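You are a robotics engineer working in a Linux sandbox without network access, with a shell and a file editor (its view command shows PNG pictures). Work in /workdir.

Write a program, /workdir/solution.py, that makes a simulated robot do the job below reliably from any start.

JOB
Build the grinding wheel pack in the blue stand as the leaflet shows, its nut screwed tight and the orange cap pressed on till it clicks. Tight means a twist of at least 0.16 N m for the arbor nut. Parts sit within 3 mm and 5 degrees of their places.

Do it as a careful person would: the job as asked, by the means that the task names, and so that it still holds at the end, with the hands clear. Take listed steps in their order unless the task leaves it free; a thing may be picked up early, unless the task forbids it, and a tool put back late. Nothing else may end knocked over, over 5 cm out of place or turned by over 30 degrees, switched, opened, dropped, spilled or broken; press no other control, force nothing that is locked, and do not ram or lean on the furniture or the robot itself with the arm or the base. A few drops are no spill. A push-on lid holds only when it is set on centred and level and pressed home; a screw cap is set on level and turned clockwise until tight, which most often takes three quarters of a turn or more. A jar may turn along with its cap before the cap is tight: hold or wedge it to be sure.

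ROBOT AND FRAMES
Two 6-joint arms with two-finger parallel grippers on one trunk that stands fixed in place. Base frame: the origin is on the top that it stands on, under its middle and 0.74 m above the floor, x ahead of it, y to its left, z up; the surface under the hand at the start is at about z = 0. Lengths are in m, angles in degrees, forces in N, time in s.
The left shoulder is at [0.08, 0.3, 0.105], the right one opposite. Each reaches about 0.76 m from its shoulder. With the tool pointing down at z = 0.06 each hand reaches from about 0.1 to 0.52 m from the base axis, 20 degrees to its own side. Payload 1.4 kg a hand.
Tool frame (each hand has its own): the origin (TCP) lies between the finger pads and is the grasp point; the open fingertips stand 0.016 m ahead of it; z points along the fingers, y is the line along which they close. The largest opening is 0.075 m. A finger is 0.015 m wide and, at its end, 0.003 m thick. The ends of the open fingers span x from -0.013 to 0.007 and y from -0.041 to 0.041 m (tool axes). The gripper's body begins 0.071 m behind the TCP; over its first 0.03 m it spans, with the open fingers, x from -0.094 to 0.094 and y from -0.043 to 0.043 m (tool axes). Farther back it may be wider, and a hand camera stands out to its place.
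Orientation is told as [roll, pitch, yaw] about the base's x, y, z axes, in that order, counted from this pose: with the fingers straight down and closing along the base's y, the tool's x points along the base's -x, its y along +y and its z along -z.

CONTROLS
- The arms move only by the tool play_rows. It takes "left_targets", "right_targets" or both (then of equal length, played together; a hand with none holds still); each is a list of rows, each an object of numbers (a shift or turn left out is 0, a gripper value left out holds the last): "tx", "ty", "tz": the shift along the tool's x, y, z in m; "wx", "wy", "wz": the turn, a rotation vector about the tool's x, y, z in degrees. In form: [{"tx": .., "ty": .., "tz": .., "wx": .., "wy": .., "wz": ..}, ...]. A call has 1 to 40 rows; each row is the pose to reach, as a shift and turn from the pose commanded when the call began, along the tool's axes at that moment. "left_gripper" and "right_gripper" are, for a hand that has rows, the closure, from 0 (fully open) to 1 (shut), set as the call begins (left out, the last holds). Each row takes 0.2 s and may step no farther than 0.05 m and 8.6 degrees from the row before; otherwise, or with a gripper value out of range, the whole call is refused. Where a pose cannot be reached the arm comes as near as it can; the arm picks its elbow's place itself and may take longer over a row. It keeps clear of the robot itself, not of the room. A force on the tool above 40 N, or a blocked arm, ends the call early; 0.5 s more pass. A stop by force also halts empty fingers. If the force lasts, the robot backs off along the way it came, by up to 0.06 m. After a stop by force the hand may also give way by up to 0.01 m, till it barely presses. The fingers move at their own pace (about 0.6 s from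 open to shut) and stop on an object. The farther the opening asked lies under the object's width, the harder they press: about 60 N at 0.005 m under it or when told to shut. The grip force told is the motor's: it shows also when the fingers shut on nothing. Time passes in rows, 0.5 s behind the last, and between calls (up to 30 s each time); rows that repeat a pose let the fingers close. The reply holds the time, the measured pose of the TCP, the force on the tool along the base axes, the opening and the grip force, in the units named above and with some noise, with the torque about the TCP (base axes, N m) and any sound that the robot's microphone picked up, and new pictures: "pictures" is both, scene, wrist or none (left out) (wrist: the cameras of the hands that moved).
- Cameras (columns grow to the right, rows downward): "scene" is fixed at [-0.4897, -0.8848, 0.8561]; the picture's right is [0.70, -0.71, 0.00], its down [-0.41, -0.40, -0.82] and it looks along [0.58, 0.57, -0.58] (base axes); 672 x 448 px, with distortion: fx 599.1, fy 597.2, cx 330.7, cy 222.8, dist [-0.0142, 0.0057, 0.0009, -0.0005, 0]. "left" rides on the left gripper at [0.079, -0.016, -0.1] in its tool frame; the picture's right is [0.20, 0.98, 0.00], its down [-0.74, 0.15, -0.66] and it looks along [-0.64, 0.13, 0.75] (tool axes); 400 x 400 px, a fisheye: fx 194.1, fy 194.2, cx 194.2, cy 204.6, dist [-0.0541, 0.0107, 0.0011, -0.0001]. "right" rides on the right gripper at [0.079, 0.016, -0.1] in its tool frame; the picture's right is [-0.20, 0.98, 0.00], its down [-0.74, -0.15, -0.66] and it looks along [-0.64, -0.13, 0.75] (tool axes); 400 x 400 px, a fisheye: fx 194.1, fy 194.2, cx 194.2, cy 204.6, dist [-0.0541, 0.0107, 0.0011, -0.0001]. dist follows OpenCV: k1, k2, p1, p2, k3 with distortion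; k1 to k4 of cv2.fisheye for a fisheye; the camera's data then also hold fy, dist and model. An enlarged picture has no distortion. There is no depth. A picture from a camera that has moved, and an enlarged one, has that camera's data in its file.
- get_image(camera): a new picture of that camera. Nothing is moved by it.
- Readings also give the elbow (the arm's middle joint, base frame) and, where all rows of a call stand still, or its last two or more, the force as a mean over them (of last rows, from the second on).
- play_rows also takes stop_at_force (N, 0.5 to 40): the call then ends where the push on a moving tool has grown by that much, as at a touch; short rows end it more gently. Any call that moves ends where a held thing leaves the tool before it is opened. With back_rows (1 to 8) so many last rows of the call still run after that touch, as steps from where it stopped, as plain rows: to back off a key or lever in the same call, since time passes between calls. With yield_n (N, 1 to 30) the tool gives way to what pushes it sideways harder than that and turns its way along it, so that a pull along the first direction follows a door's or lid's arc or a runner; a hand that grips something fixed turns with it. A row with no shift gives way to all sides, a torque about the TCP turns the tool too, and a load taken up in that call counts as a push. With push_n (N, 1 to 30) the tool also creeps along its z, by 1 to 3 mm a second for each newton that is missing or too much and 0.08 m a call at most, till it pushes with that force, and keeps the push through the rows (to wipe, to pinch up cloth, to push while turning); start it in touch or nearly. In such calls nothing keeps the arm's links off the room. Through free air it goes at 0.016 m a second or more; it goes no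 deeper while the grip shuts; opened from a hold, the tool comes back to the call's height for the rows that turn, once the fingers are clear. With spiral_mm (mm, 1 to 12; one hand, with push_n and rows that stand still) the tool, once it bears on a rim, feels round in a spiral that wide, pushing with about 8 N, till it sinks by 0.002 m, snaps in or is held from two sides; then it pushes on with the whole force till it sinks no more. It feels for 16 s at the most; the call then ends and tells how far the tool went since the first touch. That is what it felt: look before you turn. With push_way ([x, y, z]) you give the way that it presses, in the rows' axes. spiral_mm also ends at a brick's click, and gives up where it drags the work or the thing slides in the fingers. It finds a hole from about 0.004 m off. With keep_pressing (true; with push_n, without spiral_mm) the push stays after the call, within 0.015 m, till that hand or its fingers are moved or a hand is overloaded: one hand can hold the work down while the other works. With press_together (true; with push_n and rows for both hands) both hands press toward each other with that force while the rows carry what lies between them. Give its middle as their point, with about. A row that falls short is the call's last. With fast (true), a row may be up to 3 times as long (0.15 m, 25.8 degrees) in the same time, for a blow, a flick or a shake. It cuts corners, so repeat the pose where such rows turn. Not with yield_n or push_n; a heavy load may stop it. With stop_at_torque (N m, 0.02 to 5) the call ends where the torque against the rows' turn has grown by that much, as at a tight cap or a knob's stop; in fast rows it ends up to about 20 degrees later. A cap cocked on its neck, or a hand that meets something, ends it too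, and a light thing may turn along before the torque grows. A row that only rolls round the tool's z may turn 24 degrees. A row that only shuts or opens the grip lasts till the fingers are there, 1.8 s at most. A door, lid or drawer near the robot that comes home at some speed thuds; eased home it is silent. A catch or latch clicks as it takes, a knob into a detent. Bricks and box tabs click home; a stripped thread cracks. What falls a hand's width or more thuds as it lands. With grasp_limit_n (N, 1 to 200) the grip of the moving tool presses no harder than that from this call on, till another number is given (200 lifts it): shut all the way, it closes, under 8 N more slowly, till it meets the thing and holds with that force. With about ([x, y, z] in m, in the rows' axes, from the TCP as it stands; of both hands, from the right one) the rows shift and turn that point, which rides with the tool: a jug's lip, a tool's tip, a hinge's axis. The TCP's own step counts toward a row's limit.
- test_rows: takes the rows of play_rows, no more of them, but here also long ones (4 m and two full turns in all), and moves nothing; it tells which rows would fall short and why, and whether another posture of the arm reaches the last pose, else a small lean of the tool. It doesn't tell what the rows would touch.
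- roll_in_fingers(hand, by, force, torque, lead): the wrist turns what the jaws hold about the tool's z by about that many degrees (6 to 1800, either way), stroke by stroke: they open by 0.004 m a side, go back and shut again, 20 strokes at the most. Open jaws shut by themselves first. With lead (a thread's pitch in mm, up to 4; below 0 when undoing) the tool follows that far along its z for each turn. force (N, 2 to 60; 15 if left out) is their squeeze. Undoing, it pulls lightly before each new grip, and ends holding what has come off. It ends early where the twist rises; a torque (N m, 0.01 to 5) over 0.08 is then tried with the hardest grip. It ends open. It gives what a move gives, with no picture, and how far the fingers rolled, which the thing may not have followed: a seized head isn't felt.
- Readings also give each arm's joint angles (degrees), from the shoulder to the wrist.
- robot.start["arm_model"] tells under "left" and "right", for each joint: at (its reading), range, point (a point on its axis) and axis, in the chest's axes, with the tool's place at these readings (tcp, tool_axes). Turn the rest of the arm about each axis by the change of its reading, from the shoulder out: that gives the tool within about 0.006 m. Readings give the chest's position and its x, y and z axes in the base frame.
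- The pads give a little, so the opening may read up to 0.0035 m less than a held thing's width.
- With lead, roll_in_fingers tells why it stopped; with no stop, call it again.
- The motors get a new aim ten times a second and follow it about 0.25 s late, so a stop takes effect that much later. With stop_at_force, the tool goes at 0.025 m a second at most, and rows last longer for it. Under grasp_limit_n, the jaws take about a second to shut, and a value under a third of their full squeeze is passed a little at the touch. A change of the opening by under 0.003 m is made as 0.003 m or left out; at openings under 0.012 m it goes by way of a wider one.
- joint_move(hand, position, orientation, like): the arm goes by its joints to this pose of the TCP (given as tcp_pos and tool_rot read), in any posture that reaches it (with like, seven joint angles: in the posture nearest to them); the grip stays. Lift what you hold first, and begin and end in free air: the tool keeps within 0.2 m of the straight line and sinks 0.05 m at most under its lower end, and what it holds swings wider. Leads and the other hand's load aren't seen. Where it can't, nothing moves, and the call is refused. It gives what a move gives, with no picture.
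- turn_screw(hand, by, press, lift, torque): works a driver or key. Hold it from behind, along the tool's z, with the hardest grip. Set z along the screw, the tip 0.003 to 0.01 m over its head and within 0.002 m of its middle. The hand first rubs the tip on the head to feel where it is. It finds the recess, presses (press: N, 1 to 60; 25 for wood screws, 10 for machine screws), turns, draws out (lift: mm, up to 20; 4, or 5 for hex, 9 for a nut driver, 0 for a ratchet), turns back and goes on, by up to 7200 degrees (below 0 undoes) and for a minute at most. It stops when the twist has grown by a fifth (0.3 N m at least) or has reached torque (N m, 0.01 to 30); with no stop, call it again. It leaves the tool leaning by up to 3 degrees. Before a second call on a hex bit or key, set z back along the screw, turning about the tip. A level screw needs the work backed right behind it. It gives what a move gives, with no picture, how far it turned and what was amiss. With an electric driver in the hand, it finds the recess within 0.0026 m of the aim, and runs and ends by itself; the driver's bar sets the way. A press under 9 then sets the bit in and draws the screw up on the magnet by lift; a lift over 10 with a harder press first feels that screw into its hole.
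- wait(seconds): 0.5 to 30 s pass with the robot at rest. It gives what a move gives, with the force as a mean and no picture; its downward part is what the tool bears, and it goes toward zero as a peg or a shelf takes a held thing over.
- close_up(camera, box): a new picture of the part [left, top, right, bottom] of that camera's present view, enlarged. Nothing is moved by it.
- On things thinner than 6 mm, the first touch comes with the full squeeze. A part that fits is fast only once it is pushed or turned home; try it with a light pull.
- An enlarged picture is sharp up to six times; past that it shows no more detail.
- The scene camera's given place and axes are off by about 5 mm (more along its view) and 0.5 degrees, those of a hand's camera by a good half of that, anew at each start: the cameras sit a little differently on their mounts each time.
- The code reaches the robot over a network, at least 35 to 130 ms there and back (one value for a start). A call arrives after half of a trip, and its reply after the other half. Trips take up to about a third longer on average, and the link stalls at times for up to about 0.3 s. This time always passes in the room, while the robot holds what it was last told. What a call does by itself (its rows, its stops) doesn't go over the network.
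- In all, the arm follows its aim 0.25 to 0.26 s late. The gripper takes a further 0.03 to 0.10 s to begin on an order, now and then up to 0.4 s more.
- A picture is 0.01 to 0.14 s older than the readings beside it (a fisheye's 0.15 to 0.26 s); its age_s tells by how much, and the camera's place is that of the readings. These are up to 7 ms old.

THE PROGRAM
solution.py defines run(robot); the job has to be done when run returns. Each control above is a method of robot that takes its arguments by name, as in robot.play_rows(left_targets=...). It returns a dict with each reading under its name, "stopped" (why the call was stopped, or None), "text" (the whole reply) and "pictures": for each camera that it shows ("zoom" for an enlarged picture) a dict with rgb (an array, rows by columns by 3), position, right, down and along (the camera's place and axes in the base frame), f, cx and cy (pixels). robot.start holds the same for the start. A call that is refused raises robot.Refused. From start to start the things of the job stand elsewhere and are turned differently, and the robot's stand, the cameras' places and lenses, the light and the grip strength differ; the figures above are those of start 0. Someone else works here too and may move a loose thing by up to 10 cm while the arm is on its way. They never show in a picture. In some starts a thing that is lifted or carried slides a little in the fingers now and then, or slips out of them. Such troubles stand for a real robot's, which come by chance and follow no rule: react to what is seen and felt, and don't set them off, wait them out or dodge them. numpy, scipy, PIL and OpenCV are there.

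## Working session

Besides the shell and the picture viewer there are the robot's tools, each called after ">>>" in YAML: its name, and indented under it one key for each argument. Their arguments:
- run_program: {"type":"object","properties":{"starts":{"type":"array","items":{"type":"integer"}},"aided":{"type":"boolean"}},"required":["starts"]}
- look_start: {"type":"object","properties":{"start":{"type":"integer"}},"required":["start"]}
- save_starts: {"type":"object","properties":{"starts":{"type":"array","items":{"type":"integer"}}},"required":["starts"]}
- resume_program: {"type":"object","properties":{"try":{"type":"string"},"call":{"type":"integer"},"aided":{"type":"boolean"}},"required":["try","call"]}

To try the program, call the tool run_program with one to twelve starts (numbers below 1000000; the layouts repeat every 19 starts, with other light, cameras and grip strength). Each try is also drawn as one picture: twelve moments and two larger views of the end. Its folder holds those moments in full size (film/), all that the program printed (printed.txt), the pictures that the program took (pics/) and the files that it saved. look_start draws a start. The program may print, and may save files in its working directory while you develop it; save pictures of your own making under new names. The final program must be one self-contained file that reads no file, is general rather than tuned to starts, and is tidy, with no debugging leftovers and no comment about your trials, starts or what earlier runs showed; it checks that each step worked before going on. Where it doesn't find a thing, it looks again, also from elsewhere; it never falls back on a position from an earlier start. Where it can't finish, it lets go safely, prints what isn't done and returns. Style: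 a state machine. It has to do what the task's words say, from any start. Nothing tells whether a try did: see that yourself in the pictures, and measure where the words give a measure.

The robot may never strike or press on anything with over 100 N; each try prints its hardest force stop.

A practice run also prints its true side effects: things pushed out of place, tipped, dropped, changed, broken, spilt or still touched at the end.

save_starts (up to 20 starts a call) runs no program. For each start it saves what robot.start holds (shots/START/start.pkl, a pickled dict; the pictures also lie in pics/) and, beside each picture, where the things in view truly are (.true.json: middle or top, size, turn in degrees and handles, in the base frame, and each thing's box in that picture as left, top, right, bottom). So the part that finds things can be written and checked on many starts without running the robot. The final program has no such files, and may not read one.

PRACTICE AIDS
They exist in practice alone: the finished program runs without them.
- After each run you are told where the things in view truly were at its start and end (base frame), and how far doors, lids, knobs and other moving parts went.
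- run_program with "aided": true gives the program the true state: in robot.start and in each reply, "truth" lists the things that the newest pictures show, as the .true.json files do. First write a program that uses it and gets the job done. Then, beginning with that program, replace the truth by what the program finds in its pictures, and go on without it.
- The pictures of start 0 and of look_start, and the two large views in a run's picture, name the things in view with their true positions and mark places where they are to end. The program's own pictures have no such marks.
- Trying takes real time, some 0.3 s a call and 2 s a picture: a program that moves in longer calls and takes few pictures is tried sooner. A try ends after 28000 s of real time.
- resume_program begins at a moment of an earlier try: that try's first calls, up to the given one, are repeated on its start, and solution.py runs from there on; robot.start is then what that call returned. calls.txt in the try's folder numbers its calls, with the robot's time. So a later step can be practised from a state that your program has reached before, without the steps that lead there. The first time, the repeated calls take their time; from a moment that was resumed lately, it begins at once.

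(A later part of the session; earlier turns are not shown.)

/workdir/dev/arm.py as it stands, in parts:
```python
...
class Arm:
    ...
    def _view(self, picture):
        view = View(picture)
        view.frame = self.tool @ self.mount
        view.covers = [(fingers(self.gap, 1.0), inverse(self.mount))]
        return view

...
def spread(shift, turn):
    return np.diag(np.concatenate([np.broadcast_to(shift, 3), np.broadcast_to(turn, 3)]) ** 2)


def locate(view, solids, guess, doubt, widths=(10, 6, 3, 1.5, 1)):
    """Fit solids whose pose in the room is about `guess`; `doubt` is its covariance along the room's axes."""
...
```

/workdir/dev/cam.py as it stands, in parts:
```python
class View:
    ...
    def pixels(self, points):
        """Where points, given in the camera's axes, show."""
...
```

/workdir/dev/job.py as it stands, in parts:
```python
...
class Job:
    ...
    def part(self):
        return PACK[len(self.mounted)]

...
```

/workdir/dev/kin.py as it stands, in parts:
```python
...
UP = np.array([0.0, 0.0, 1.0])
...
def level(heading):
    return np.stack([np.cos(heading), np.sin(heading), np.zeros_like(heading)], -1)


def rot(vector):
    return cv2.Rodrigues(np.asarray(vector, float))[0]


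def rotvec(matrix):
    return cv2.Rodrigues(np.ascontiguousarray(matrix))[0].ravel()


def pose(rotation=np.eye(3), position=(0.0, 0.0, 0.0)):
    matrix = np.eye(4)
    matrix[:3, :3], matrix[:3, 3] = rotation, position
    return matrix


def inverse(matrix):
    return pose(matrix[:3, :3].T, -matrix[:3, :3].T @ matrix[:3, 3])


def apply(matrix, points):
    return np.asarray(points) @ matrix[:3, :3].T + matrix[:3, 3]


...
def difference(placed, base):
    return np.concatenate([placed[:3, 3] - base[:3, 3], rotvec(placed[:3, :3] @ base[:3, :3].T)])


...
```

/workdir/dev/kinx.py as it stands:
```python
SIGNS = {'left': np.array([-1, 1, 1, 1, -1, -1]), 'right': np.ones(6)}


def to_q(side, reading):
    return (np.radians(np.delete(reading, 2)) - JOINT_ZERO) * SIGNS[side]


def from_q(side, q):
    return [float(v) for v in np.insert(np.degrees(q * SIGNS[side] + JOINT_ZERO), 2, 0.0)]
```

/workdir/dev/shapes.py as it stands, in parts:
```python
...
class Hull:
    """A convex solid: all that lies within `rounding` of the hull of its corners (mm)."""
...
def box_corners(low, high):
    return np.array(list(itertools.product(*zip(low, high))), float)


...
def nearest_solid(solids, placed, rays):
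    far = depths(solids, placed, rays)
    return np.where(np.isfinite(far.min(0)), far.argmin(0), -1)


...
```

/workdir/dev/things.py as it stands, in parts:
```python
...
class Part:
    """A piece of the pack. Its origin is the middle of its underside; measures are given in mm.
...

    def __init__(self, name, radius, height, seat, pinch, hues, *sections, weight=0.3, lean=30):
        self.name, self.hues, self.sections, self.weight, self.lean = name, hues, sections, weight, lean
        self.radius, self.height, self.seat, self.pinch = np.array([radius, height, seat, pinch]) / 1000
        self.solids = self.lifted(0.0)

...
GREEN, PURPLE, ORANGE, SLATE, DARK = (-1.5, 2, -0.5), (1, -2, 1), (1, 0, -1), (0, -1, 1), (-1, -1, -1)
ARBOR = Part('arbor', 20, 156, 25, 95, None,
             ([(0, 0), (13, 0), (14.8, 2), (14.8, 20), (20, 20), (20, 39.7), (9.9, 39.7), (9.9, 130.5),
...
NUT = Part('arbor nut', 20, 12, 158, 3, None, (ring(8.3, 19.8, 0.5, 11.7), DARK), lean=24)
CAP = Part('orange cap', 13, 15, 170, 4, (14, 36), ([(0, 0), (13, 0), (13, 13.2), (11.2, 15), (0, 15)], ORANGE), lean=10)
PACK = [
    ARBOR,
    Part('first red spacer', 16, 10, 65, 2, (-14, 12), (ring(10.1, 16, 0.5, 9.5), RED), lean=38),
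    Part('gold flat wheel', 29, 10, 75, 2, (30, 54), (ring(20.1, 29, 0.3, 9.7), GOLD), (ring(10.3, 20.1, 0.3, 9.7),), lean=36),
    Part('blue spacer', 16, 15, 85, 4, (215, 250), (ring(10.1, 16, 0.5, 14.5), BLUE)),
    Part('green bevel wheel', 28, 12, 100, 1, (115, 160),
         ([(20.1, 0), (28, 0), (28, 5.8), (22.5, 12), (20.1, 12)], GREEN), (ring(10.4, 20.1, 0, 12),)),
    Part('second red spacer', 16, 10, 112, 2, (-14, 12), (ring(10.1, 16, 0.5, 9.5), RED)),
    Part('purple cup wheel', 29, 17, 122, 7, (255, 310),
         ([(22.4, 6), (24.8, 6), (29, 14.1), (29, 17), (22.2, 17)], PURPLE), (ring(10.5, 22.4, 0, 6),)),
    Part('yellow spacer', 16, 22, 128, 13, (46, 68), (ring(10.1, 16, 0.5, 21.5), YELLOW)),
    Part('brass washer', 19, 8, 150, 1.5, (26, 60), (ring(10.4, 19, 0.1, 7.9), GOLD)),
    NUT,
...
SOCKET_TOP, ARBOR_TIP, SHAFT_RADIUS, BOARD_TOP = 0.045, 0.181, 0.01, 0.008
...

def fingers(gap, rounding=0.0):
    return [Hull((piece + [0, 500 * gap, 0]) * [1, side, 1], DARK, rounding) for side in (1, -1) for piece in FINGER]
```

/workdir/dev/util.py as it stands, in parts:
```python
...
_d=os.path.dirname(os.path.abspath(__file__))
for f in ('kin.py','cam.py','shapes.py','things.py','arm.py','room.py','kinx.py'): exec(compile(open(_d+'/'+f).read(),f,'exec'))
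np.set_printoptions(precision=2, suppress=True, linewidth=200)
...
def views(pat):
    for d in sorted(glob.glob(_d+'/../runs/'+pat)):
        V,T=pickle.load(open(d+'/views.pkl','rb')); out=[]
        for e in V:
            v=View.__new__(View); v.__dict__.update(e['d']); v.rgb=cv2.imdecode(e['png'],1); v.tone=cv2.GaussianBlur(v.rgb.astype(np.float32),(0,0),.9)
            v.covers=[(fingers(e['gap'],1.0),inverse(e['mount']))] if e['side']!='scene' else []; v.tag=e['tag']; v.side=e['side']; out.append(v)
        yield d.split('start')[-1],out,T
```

View /tmp/a.png

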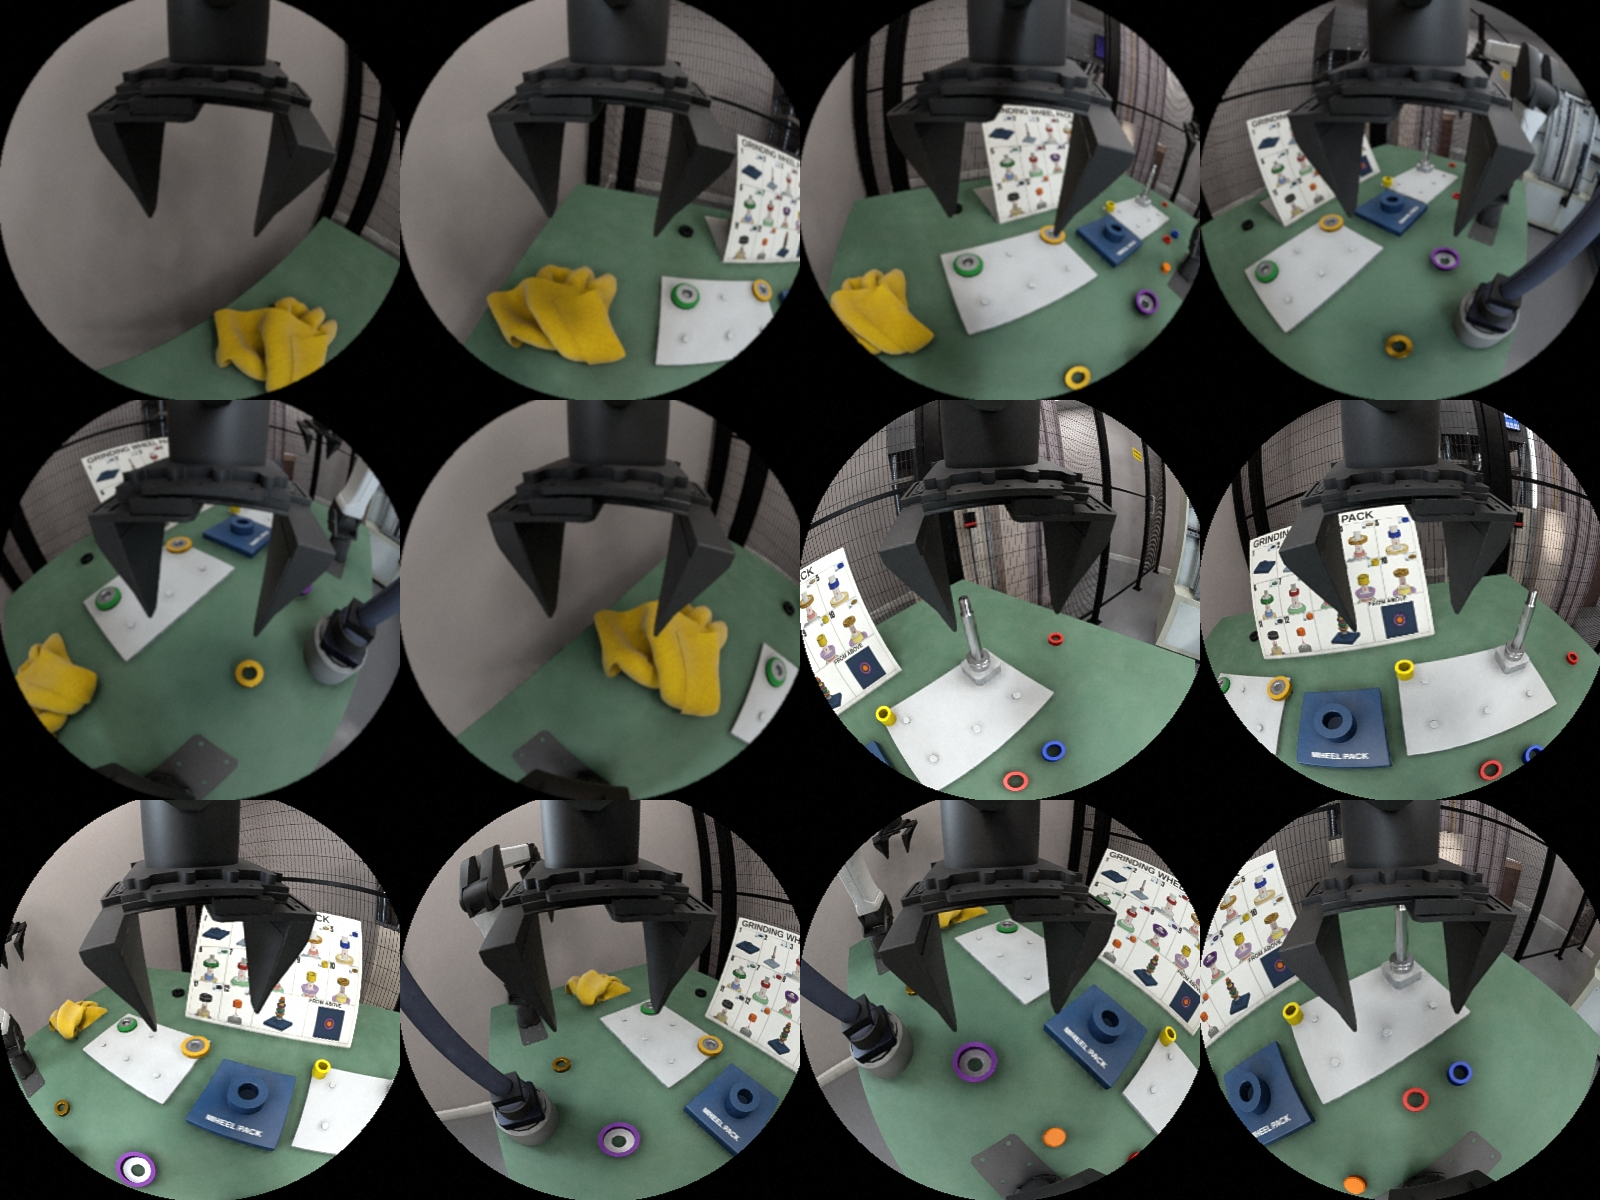

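```bash
cd /workdir/dev; python - <<'E'
s=open('things.py').read()
s=s.replace("seat, pinch, hues,","seat, pinch, hue,").replace("self.hues, self.sections, self.weight, self.lean = name, hues,","self.hue, self.sections, self.weight, self.lean = name, hue,")
for a,b in (("(14, 36)","26"),("(-14, 12)","2"),("(30, 54)","41"),("(215, 250)","228"),("(115, 160)","130"),("(255, 310)","282"),("(46, 68)","53"),("(26, 60)","40")): s=s.replace(a,b)
s=s.replace("PEGS =","BOARD = [Hull(box_corners([-86.5, -129, 1], [86.5, 129, 7]), WHITE, 1)]\nLEAFLET = [Hull([(x + z / 2, y, z) for x, y, z in box_corners([0, -210, 0], [3, 210, 265])], WHITE)]\nPEGS =")
s=s.replace("ARBOR = Part(","WHITE = (1, 1, 1)\nARBOR = Part(")
s=s.replace("\n\n\ndef fingers(","\nPALM = [Hull(box_corners([-100, -55, -200], [8, 55, -60]))]\n\n\ndef fingers(")
open('things.py','w').write(s)
s=open('arm.py').read()
s=s.replace("view.covers = [(fingers(self.gap, 1.0), inverse","view.covers = [(fingers(self.gap, 1.0) + PALM, inverse")
open('arm.py','w').write(s)
s=open('util.py').read()
s=s.replace("fingers(e['gap'],1.0),","fingers(e['gap'],1.0)+PALM,").replace("'room.py',","'room.py','see.py',")
open('util.py','w').write(s)
E
cat > see.py <<'E'


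# ---------------------------------------------------------------- searching the table

CELL = 0.004
TABLE = np.stack(np.meshgrid(np.arange(-0.1, 0.8, CELL), np.arange(-0.85, 0.85, CELL), 0.0, indexing='ij'), -1)[:, :, 0]
FISHEYE_FIELD = np.radians(62)


def hue_gap(hue, other):
    return np.abs((hue - other + 180) % 360 - 180)


def round_probes(inner, outer, height):
    rim = level(np.arange(10) * np.pi / 5)
    return np.stack([rim * inner, rim * outer], 1) + UP * height


def square_probes(half_x, half_y, spare):
    """Pairs of points just inside and just outside a level rectangle."""
    shares = (-0.75, -0.25, 0.25, 0.75)
    pairs = [[(side * (half_x + out), share * half_y, 0) for out in (-spare, spare)] for side in (-1, 1) for share in shares]
    pairs += [[(share * half_x, side * (half_y + out), 0) for out in (-spare, spare)] for side in (-1, 1) for share in shares]
    return np.array(pairs)


class Chart:
    """A hand camera's whole picture, laid out over the table."""

    def __init__(self, view):
        self.view, self.layers = view, {}
        self.hue, self.saturation, self.value = cv2.split(cv2.cvtColor(view.tone, cv2.COLOR_RGB2HSV))
        grid = np.stack(np.meshgrid(np.arange(2, view.size[0], 4), np.arange(2, view.size[1], 4)), -1)
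        rays = view.rays(grid.reshape(-1, 2))
        hidden = rays[:, 2] < np.cos(FISHEYE_FIELD)
        for cover, where in view.covers:
            hidden |= nearest_solid(cover, where, rays) >= 0
        self.hidden = cv2.resize(hidden.reshape(grid.shape[:2]).astype(np.float32), tuple(view.size)) > 0

    def coloured(self, hue):
        return self.saturation * np.exp(-(hue_gap(self.hue, hue) / 18) ** 2) * np.minimum(self.value / 30, 1)

    def dark(self):
        return -np.log(self.value + 10) - self.saturation / 2

    def pale(self):
        return np.log(self.value * (1 - self.saturation) + 10)

    def scores(self, likeness, probes):
        """For every place on the table: how much the likeness falls from the inner probes to the outer ones."""
        likeness = np.where(self.hidden, np.nan, likeness).astype(np.float32)

        def probe(point):
            height = round(point[2], 2)
            if height not in self.layers:
                self.layers[height] = self.view.pixels(apply(inverse(self.view.frame), TABLE + UP * height)).astype(np.float32)
            layer = cv2.remap(likeness, self.layers[height], None, cv2.INTER_LINEAR, borderValue=np.nan)
            return np.roll(layer, -np.round(point[:2] / CELL).astype(int), (0, 1))

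        falls = np.nan_to_num([probe(inner) - probe(outer) for inner, outer in probes])
        return (falls / (np.abs(falls) + 0.2)).mean(0)

    def spots_like(self, part):
        likeness = self.dark() if part.hue is None else self.coloured(part.hue)
        return peaks([self.scores(likeness, round_probes(0.8 * part.radius, part.radius + 0.012, 0.02))], [0.0], 0.04, 3)


def peaks(scores, yaws, apart, count):
    """The best (score, pose) pairs that lie apart, from one score table for each yaw."""
    best, turn, found = np.max(scores, 0), np.argmax(scores, 0), []
    for _ in range(count):
        cell = np.unravel_index(best.argmax(), best.shape)
        found.append((float(best[cell]), pose(rot(UP * yaws[turn[cell]]), TABLE[cell])))
        best[np.linalg.norm(TABLE - TABLE[cell], axis=2) < apart] = -1
    return found


def outlines(charts, likeness, probes, yaws, count):
    """Where the charts together show an outline best."""
    yaws = np.radians(yaws)
    scores = [sum(chart.scores(likeness(chart), probes @ rot(UP * yaw).T) for chart in charts) for yaw in yaws]
    return peaks(scores, yaws, 0.2, count)


def stand_spots(chart):
    return outlines([chart], lambda chart: chart.coloured(STAND_HUE), square_probes(0.07, 0.07, 0.014) + UP * 0.01, range(-40, 50, 10), 2)


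def best_fit(charts, solids, guess, doubt):
    """The fit in the picture that tells most about the solids' place."""
    fits = [locate(chart.view, solids, guess, doubt, (4, 3, 2, 1)) for chart in charts]
    return max(fits, key=lambda fit: fit.match ** 6 * np.linalg.det(fit.information[:2, :2]) ** 0.5)


def find_flat(charts, solids, probes, yaws, count):
    found = []
    for _, guess in outlines(charts, Chart.pale, probes, yaws, count):
        fit = best_fit(charts, solids, guess, spread([0.008, 0.008, 0.001], [0.003, 0.003, 0.1]))
        if fit.match > 0.45:
            found.append(pose(rot(UP * rotvec(fit.placed[:3, :3])[2]), fit.placed[:3, 3] * [1, 1, 0]))
    return found


def find_boards(charts):
    return find_flat(charts, BOARD, square_probes(0.0875, 0.13, 0.016) + UP * BOARD_TOP, range(-90, 90, 15), 2)


def find_leaflets(charts):
    sheet = (square_probes(0.148, 0.21, 0.02) + [0.148, 0, 0]) @ rot([0, -np.arctan(2), 0]).T
    return find_flat(charts, LEAFLET, sheet, range(-24, 25, 8), 1)


def find_dusters(charts):
    scores = [chart.scores(chart.coloured(DUSTER_HUE), round_probes(0.055, 0.12, 0.03)) for chart in charts]
    return [placed for score, placed in peaks([cv2.GaussianBlur(np.max(scores, 0), (0, 0), 3)], [0.0], 0.2, 1) if score > 0.4]
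E
sed -i 's/^PEGS =/STAND_HUE, DUSTER_HUE = 216, 46\nPEGS =/' things.py
cat > t21.py <<'E'
from util import *
import time
U=np.array([1e3]*3+[57.3]*3); np.set_printoptions(precision=0)
P=lambda t:pose(rot(UP*np.radians(t['yaw']+90)),[*t['centre'][:2],0])
D=lambda a,b:(difference(a,b)*U)[[0,1,5]]
TN={'arbor':'grinding arbor','orange cap':'thread cap','first red spacer':'red spacer','second red spacer':'red spacer'}
if __name__=='__main__':
 for s,V,T in views('020*'):
    t0=time.time(); o=[s]
    for v in V:
        if v.tag=='first': c=stand_spots(Chart(v)); o+=['st %.2f/%.2f'%(c[0][0],c[1][0]),D(c[0][1],P(T['arbor stand'][0]))]
    C=[Chart(v) for v in V if v.tag in('sweep1','sweep2','sweep3')]
    B=find_boards(C)
    for b in B: o+=['b',min((D(b,P(T[n][0])) for n in('wheel board','spacer board')),key=np.linalg.norm)]
    for b in find_leaflets(C): o+=['leaf',D(b,P(T['leaflet'][0])@pose(position=[-.096,0,0]))]
    for b in find_dusters(C): o+=['du',(b[:2,3]-T['duster'][0]['centre'][:2])*1000]
    print(*o,'%.0fs'%(time.time()-t0))
E
python t21.py
```

```text
11 st 0.66/0.15 [-37.  81.   0.] st 0.71/0.33 [-13.  -7.   0.] b [14. -5. -2.] b [ 7. -5. -1.] leaf [14. -8. -2.] du [26.  0.] 6s
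12 st 0.67/0.27 [-11.   2.  -2.] st 0.64/0.30 [-15.   6.   8.] b [-5. -3. -0.] b [-8. -1.  0.] leaf [-4. -2. -0.] du [  2. -36.] 6s
16 st 0.43/0.13 [ 21. -30. -14.] st 0.73/0.40 [5. 6. 6.] b [-8.  2.  1.] b [-5.  3.  1.] leaf [-4.  5.  1.] du [-6. -4.] 4s
18 st 0.68/0.36 [  8. -19.   4.] st 0.66/0.28 [-16.  17.   4.] b [-8. -2.  0.] b [-12.   1.  -0.] leaf [-8.  1. -0.] du [-10. -92.] 5s
4 st 0.64/0.16 [ -6. -23.  -2.] st 0.69/0.35 [-6. 33. -2.] b [-12.  -1.  -1.] b [-18.  -5.  -1.] leaf [-13.  -7.  -1.] du [ 2. -4.] 5s
5 st 0.67/0.25 [ -6.  16. -10.] st 0.69/0.32 [-6. 16.  0.] b [-2. -9. -1.] b [ 8. -6. -2.] leaf [  4. -12.  -1.] du [ 18. -96.] 6s
6 st 0.61/0.15 [  0. -17.   0.] st 0.65/0.27 [-8. -5.  0.] b [-8.  5.  0.] leaf [-7.  7.  0.] du [ -4. -14.] 6s
7 st 0.69/0.28 [-16.  29.   2.] st 0.63/0.34 [-4. 17. -8.] b [ 5. -8. -2.] b [ -6. -10.  -1.] leaf [ -0. -13.  -2.] du [ 26. -24.] 5s
9 st 0.63/0.12 [-2. 27.  3.] st 0.69/0.29 [-14.   7.   3.] b [ 4. -0.  0.] b [ 5. -3.  0.] leaf [ 5. -2. -0.] du [18. -8.] 5s
```

```bash
cd /workdir/dev && ls -la && wc -l *.py && cat build.sh && cat kin.py cam.py
```

```text
total 900
drwxr-xr-x 2 agent agent   4096 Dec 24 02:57 .
drwxr-xr-x 7 agent agent   4096 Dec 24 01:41 ..
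-rw-r--r-- 1 agent agent  10621 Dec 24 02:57 arm.py
-rwxr-xr-x 1 agent agent    214 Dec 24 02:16 build.sh
-rw-r--r-- 1 agent agent 610802 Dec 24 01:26 cal.pkl
-rw-r--r-- 1 agent agent   3310 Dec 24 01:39 cam.py
-rw-r--r-- 1 agent agent   5244 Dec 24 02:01 debug.py
-rw-r--r-- 1 agent agent   2537 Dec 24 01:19 exp1.py
-rw-r--r-- 1 agent agent   3034 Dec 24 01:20 exp2.py
-rw-r--r-- 1 agent agent   1844 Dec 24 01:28 exp3.py
-rw-r--r-- 1 agent agent   2877 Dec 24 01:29 exp4.py
-rw-r--r-- 1 agent agent   1000 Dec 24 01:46 exp5.py
-rw-r--r-- 1 agent agent    830 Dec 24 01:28 exphead.py
-rw-r--r-- 1 agent agent  10413 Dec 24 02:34 job.py
-rw-r--r-- 1 agent agent   4694 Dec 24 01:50 kin.py
-rw-r--r-- 1 agent agent   1105 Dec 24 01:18 kin0.py
-rw-r--r-- 1 agent agent    288 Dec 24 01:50 kinx.py
-rw-r--r-- 1 agent agent    431 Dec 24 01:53 mkres.py
-rw-r--r-- 1 agent agent   7434 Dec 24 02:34 res.py
-rw-r--r-- 1 agent agent   6878 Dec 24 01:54 room.py
-rw-r--r-- 1 agent agent   5141 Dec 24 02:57 see.py
-rw-r--r-- 1 agent agent  51883 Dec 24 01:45 self.pkl
-rw-r--r-- 1 agent agent  10502 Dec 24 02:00 shapes.py
-rw-r--r-- 1 agent agent   9362 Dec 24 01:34 shapes_old.py
-rw-r--r-- 1 agent agent   1470 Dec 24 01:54 shim.py
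-rw-r--r-- 1 agent agent    601 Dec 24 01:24 t1.py
-rw-r--r-- 1 agent agent    674 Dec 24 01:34 t10.py
-rw-r--r-- 1 agent agent   2527 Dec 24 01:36 t11.py
-rw-r--r-- 1 agent agent   1074 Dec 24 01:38 t12.py
-rw-r--r-- 1 agent agent    521 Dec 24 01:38 t13.py
-rw-r--r-- 1 agent agent   1259 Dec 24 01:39 t14.py
-rw-r--r-- 1 agent agent   1104 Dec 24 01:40 t15.py
-rw-r--r-- 1 agent agent    740 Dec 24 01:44 t16.py
-rw-r--r-- 1 agent agent   1893 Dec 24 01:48 t17.py
-rw-r--r-- 1 agent agent    405 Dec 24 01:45 t18.py
-rw-r--r-- 1 agent agent    395 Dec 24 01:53 t19.py
-rw-r--r-- 1 agent agent   1444 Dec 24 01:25 t2.py
-rw-r--r-- 1 agent agent    900 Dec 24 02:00 t20.py
-rw-r--r-- 1 agent agent    959 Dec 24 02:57 t21.py
-rw-r--r-- 1 agent agent    706 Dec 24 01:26 t3.py
-rw-r--r-- 1 agent agent   2099 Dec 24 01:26 t4.py
-rw-r--r-- 1 agent agent   1093 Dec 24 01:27 t5.py
-rw-r--r-- 1 agent agent    771 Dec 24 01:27 t6.py
-rw-r--r-- 1 agent agent    920 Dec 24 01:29 t7.py
-rw-r--r-- 1 agent agent    271 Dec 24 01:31 t8.py
-rw-r--r-- 1 agent agent   3522 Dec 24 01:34 t9.py
-rw-r--r-- 1 agent agent   3620 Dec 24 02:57 things.py
-rw-r--r-- 1 agent agent   1754 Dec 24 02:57 util.py
-rw-r--r-- 1 agent agent   1763 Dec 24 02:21 x1.py
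-rw-r--r-- 1 agent agent   1832 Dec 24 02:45 x2.py
-rw-r--r-- 1 agent agent   2247 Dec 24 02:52 x3.py
   228 arm.py
    67 cam.py
    94 debug.py
    55 exp1.py
    57 exp2.py
    31 exp3.py
    44 exp4.py
    18 exp5.py
    18 exphead.py
   217 job.py
   137 kin.py
    28 kin0.py
    11 kinx.py
    10 mkres.py
     6 res.py
   147 room.py
   115 see.py
   187 shapes.py
   162 shapes_old.py
    24 shim.py
    12 t1.py
    15 t10.py
    36 t11.py
    17 t12.py
     8 t13.py
    23 t14.py
    22 t15.py
    15 t16.py
    30 t17.py
     9 t18.py
     8 t19.py
    36 t2.py
    17 t20.py
    17 t21.py
    14 t3.py
    31 t4.py
    18 t5.py
    13 t6.py
    14 t7.py
     5 t8.py
    58 t9.py
    65 things.py
    27 util.py
    30 x1.py
    32 x2.py
    34 x3.py
  2262 total
#!/bin/sh
cd /workdir/dev
cat kin.py cam.py shapes.py things.py arm.py room.py $( [ -f see.py ] && echo see.py ) job.py "$@" > ../solution.py
python -c "compile(open('../solution.py').read(),'solution.py','exec')"
import collections
import enum
import functools
import itertools

import cv2
import numpy as np
from scipy.optimize import least_squares
from scipy.spatial import ConvexHull
from scipy.spatial.transform import Rotation

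UP = np.array([0.0, 0.0, 1.0])
TOOL_DOWN = np.diag([-1.0, 1.0, -1.0])


def unit(v):
    return v / np.linalg.norm(v, axis=-1, keepdims=True)


def level(heading):
    return np.stack([np.cos(heading), np.sin(heading), np.zeros_like(heading)], -1)


def rot(vector):
    return cv2.Rodrigues(np.asarray(vector, float))[0]


def rotvec(matrix):
    return cv2.Rodrigues(np.ascontiguousarray(matrix))[0].ravel()


def pose(rotation=np.eye(3), position=(0.0, 0.0, 0.0)):
    matrix = np.eye(4)
    matrix[:3, :3], matrix[:3, 3] = rotation, position
    return matrix


def inverse(matrix):
    return pose(matrix[:3, :3].T, -matrix[:3, :3].T @ matrix[:3, 3])


def apply(matrix, points):
    return np.asarray(points) @ matrix[:3, :3].T + matrix[:3, 3]


def nudge(placed, change):
    """The pose shifted and turned about its own origin, along the axes that it is given in."""
    return pose(rot(change[3:]) @ placed[:3, :3], placed[:3, 3] + change[:3])


def difference(placed, base):
    return np.concatenate([placed[:3, 3] - base[:3, 3], rotvec(placed[:3, :3] @ base[:3, :3].T)])


def swing(source, target):
    """The least turn that takes one unit vector to another."""
    across = np.cross(source, target) + [1e-9, 0.0, 0.0]
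    return rot(unit(across) * np.arctan2(np.linalg.norm(across), source @ target))


def unspun(placed):
    return pose(swing(UP, placed[:3, 2]), placed[:3, 3])


def tool_axes(heading, lean):
    """Fingers down, leaning by `lean` toward `heading`, closing level and across it (radians)."""
    return rot(UP * heading) @ rot([0.0, -lean, 0.0]) @ TOOL_DOWN


JOINT_POINTS = np.array([[0, 0, .0641], [.02, 0, .105], [.02, 0, .369], [.265, 0, .429], [.265, 0, .355], [.265, 0, .355]])
JOINT_AXES = np.array([[0, 0, 1], [0, 1, 0], [0, 1, 0], [0, 1, 0], [-1, 0, 0], [0, 0, -1]], float)
JOINT_ZERO = np.radians([0, 0, 90, 90, 90, 0])
JOINT_LOW = np.radians([-148, -53, 2, -88, 2, -118]) - JOINT_ZERO
JOINT_HIGH = np.radians([148, 118, 175, 88, 178, 118]) - JOINT_ZERO
TOOL_AT_ZERO = pose(TOOL_DOWN, [.221, 0, .1887])
BASES = {'left': np.array([.06, .3, 0]), 'right': np.array([.06, -.3, 0])}


def chain(side, q):
    frame, frames = pose(position=BASES[side]), []
    for point, axis, angle in zip(JOINT_POINTS, JOINT_AXES, q):
        turn = rot(axis * angle)
        frame = frame @ pose(turn, point - turn @ point)
        frames.append(frame)
    return frames


def fk(side, q):
    return chain(side, q)[-1] @ TOOL_AT_ZERO


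def jacobian(side, q):
    frames = chain(side, q)
    tcp = (frames[-1] @ TOOL_AT_ZERO)[:3, 3]
    axes = np.array([frame[:3, :3] @ axis for frame, axis in zip(frames, JOINT_AXES)])
    points = np.array([apply(frame, point) for frame, point in zip(frames, JOINT_POINTS)])
    return np.vstack([np.cross(axes, tcp - points).T, axes.T])


def own_weight(q):
    """The torques (N m) that the arm's weight puts on its joints."""
    upper, fore, pitch = np.cumsum(q[1:4])
    hand = 0.8 * np.cos(q[4]) + 1.17
    wrist = -hand * np.sin(pitch)
    elbow = wrist + 5.36 * np.cos(fore) + 1.52 * np.sin(fore)
    return np.array([0.0, elbow + 8.97 * np.sin(upper), elbow, wrist, -0.8 * np.cos(pitch) * np.sin(q[4]), 0.0])


def ik(side, tool):
    wrist = apply(tool, [-.044, 0, -.1663]) - BASES[side]
    q1 = np.arctan2(wrist[1], wrist[0])
    axes = rot(UP * -q1) @ tool[:3, :3]
    z = axes[:, 2]
    pitch = np.arctan2(-z[0], -z[2])
    q5 = -np.arcsin(np.clip(z[1], -1, 1))
    rest = rot([q5, 0, 0]) @ rot([0, -pitch, 0]) @ axes @ TOOL_DOWN
    q6 = -np.arctan2(rest[1, 0], rest[0, 0])
    ahead = np.hypot(wrist[0], wrist[1]) + .074 * np.sin(pitch) - .02
    above = wrist[2] + .074 * np.cos(pitch) - .105
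    upper, fore, span = .264, np.hypot(.245, .06), np.hypot(ahead, above)
    if span >= upper + fore or span < .02:
        return None
    q2 = np.arctan2(ahead, above) - np.arccos((upper ** 2 + span ** 2 - fore ** 2) / (2 * upper * span))
    q3 = np.arccos((span ** 2 - upper ** 2 - fore ** 2) / (2 * upper * fore)) - np.arctan2(.245, .06)
    return np.array([q1, q2, q3, pitch - q2 - q3, q5, q6])


def margin(q):
    return -1.0 if q is None else float(np.min(np.minimum(q - JOINT_LOW, JOINT_HIGH - q)))


def read_pose(reply, side):
    return pose(Rotation.from_euler('xyz', reply[side + '_tool_rot'], degrees=True).as_matrix() @ TOOL_DOWN, reply[side + '_tcp_pos'])


def euler(tool):
    return [float(v) for v in Rotation.from_matrix(tool[:3, :3] @ TOOL_DOWN).as_euler('xyz', degrees=True)]


class View:
    """A picture with its lens; `frame` is the camera's pose in the base frame."""

    def __init__(self, picture):
        self.rgb = np.ascontiguousarray(picture['rgb'], np.uint8)
        self.size = np.array(self.rgb.shape[1::-1])
        self.focal = np.array([picture['f'], picture.get('fy', picture['f'])])
        self.centre = np.array([picture['cx'], picture['cy']])
        self.model, self.dist = picture.get('model'), picture.get('dist')
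        left, _, right = np.linalg.svd(np.array([picture['right'], picture['down'], picture['along']]).T)
        self.told = pose(left @ right, picture['position'])
        self.frame = self.told
        self.covers = []
        self.tone = cv2.GaussianBlur(self.rgb.astype(np.float32), (0, 0), 0.9)
        self.grain = 1.0 + 1.5 * float(np.median(np.linalg.norm(self.tone[2:] - self.tone[:-2], axis=2)))

    def _bend(self, angle):
        return angle * np.polyval([*self.dist[::-1], 1.0], angle ** 2)

    def _distort(self, flat):
        k1, k2, p1, p2, k3 = self.dist
        x, y = flat[..., 0], flat[..., 1]
        r2 = x * x + y * y
        gain = 1 + r2 * (k1 + r2 * (k2 + r2 * k3))
        return np.stack([x * gain + 2 * p1 * x * y + p2 * (r2 + 2 * x * x),
                         y * gain + 2 * p2 * x * y + p1 * (r2 + 2 * y * y)], -1)

    def pixels(self, points):
        """Where points, given in the camera's axes, show."""
        points = np.asarray(points, float)
        if self.model == 'fisheye':
            radius = np.linalg.norm(points[..., :2], axis=-1, keepdims=True) + 1e-12
            flat = points[..., :2] / radius * self._bend(np.arctan2(radius, points[..., 2:]))
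        else:
            flat = points[..., :2] / np.maximum(points[..., 2:], 1e-3)
            if self.model == 'radial':
                flat = self._distort(np.clip(flat, -2, 2))
        return flat * self.focal + self.centre

    def rays(self, pixels):
        """Unit lines of sight, in the camera's axes."""
        seen = (np.asarray(pixels, float) - self.centre) / self.focal
        if self.model == 'fisheye':
            radius = np.linalg.norm(seen, axis=-1, keepdims=True) + 1e-12
            angle = radius.copy()
            for _ in range(6):
                angle += radius - self._bend(angle)
            return np.concatenate([seen / radius * np.sin(angle), np.cos(angle)], -1)
        flat = seen.copy()
        for _ in range(4 if self.model == 'radial' else 0):
            flat += seen - self._distort(flat)
        return unit(np.concatenate([flat, np.ones_like(flat[..., :1])], -1))

    def sample(self, at):
        at = np.asarray(at, np.float32)
        return cv2.remap(self.tone, at[..., 0], at[..., 1], cv2.INTER_LINEAR, borderMode=cv2.BORDER_REPLICATE)

    def zoom_box(self, points):
        """The smallest box whose enlargement shows these points (camera axes)."""
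        flat = np.clip(points[:, :2] / np.maximum(points[:, 2:], 1e-3), -1.5, 1.5)
        low, high = flat.min(0), flat.max(0)
        corners = np.array([[x, y, 1.0] for x in (low[0], high[0]) for y in (low[1], high[1])])
        at = self.pixels(corners)
        box = np.array([at[:2, 0].max(), at[::2, 1].max(), at[2:, 0].min(), at[1::2, 1].min()])
        return [int(v) for v in np.clip(np.round(box), 0, np.tile(self.size, 2))]
```

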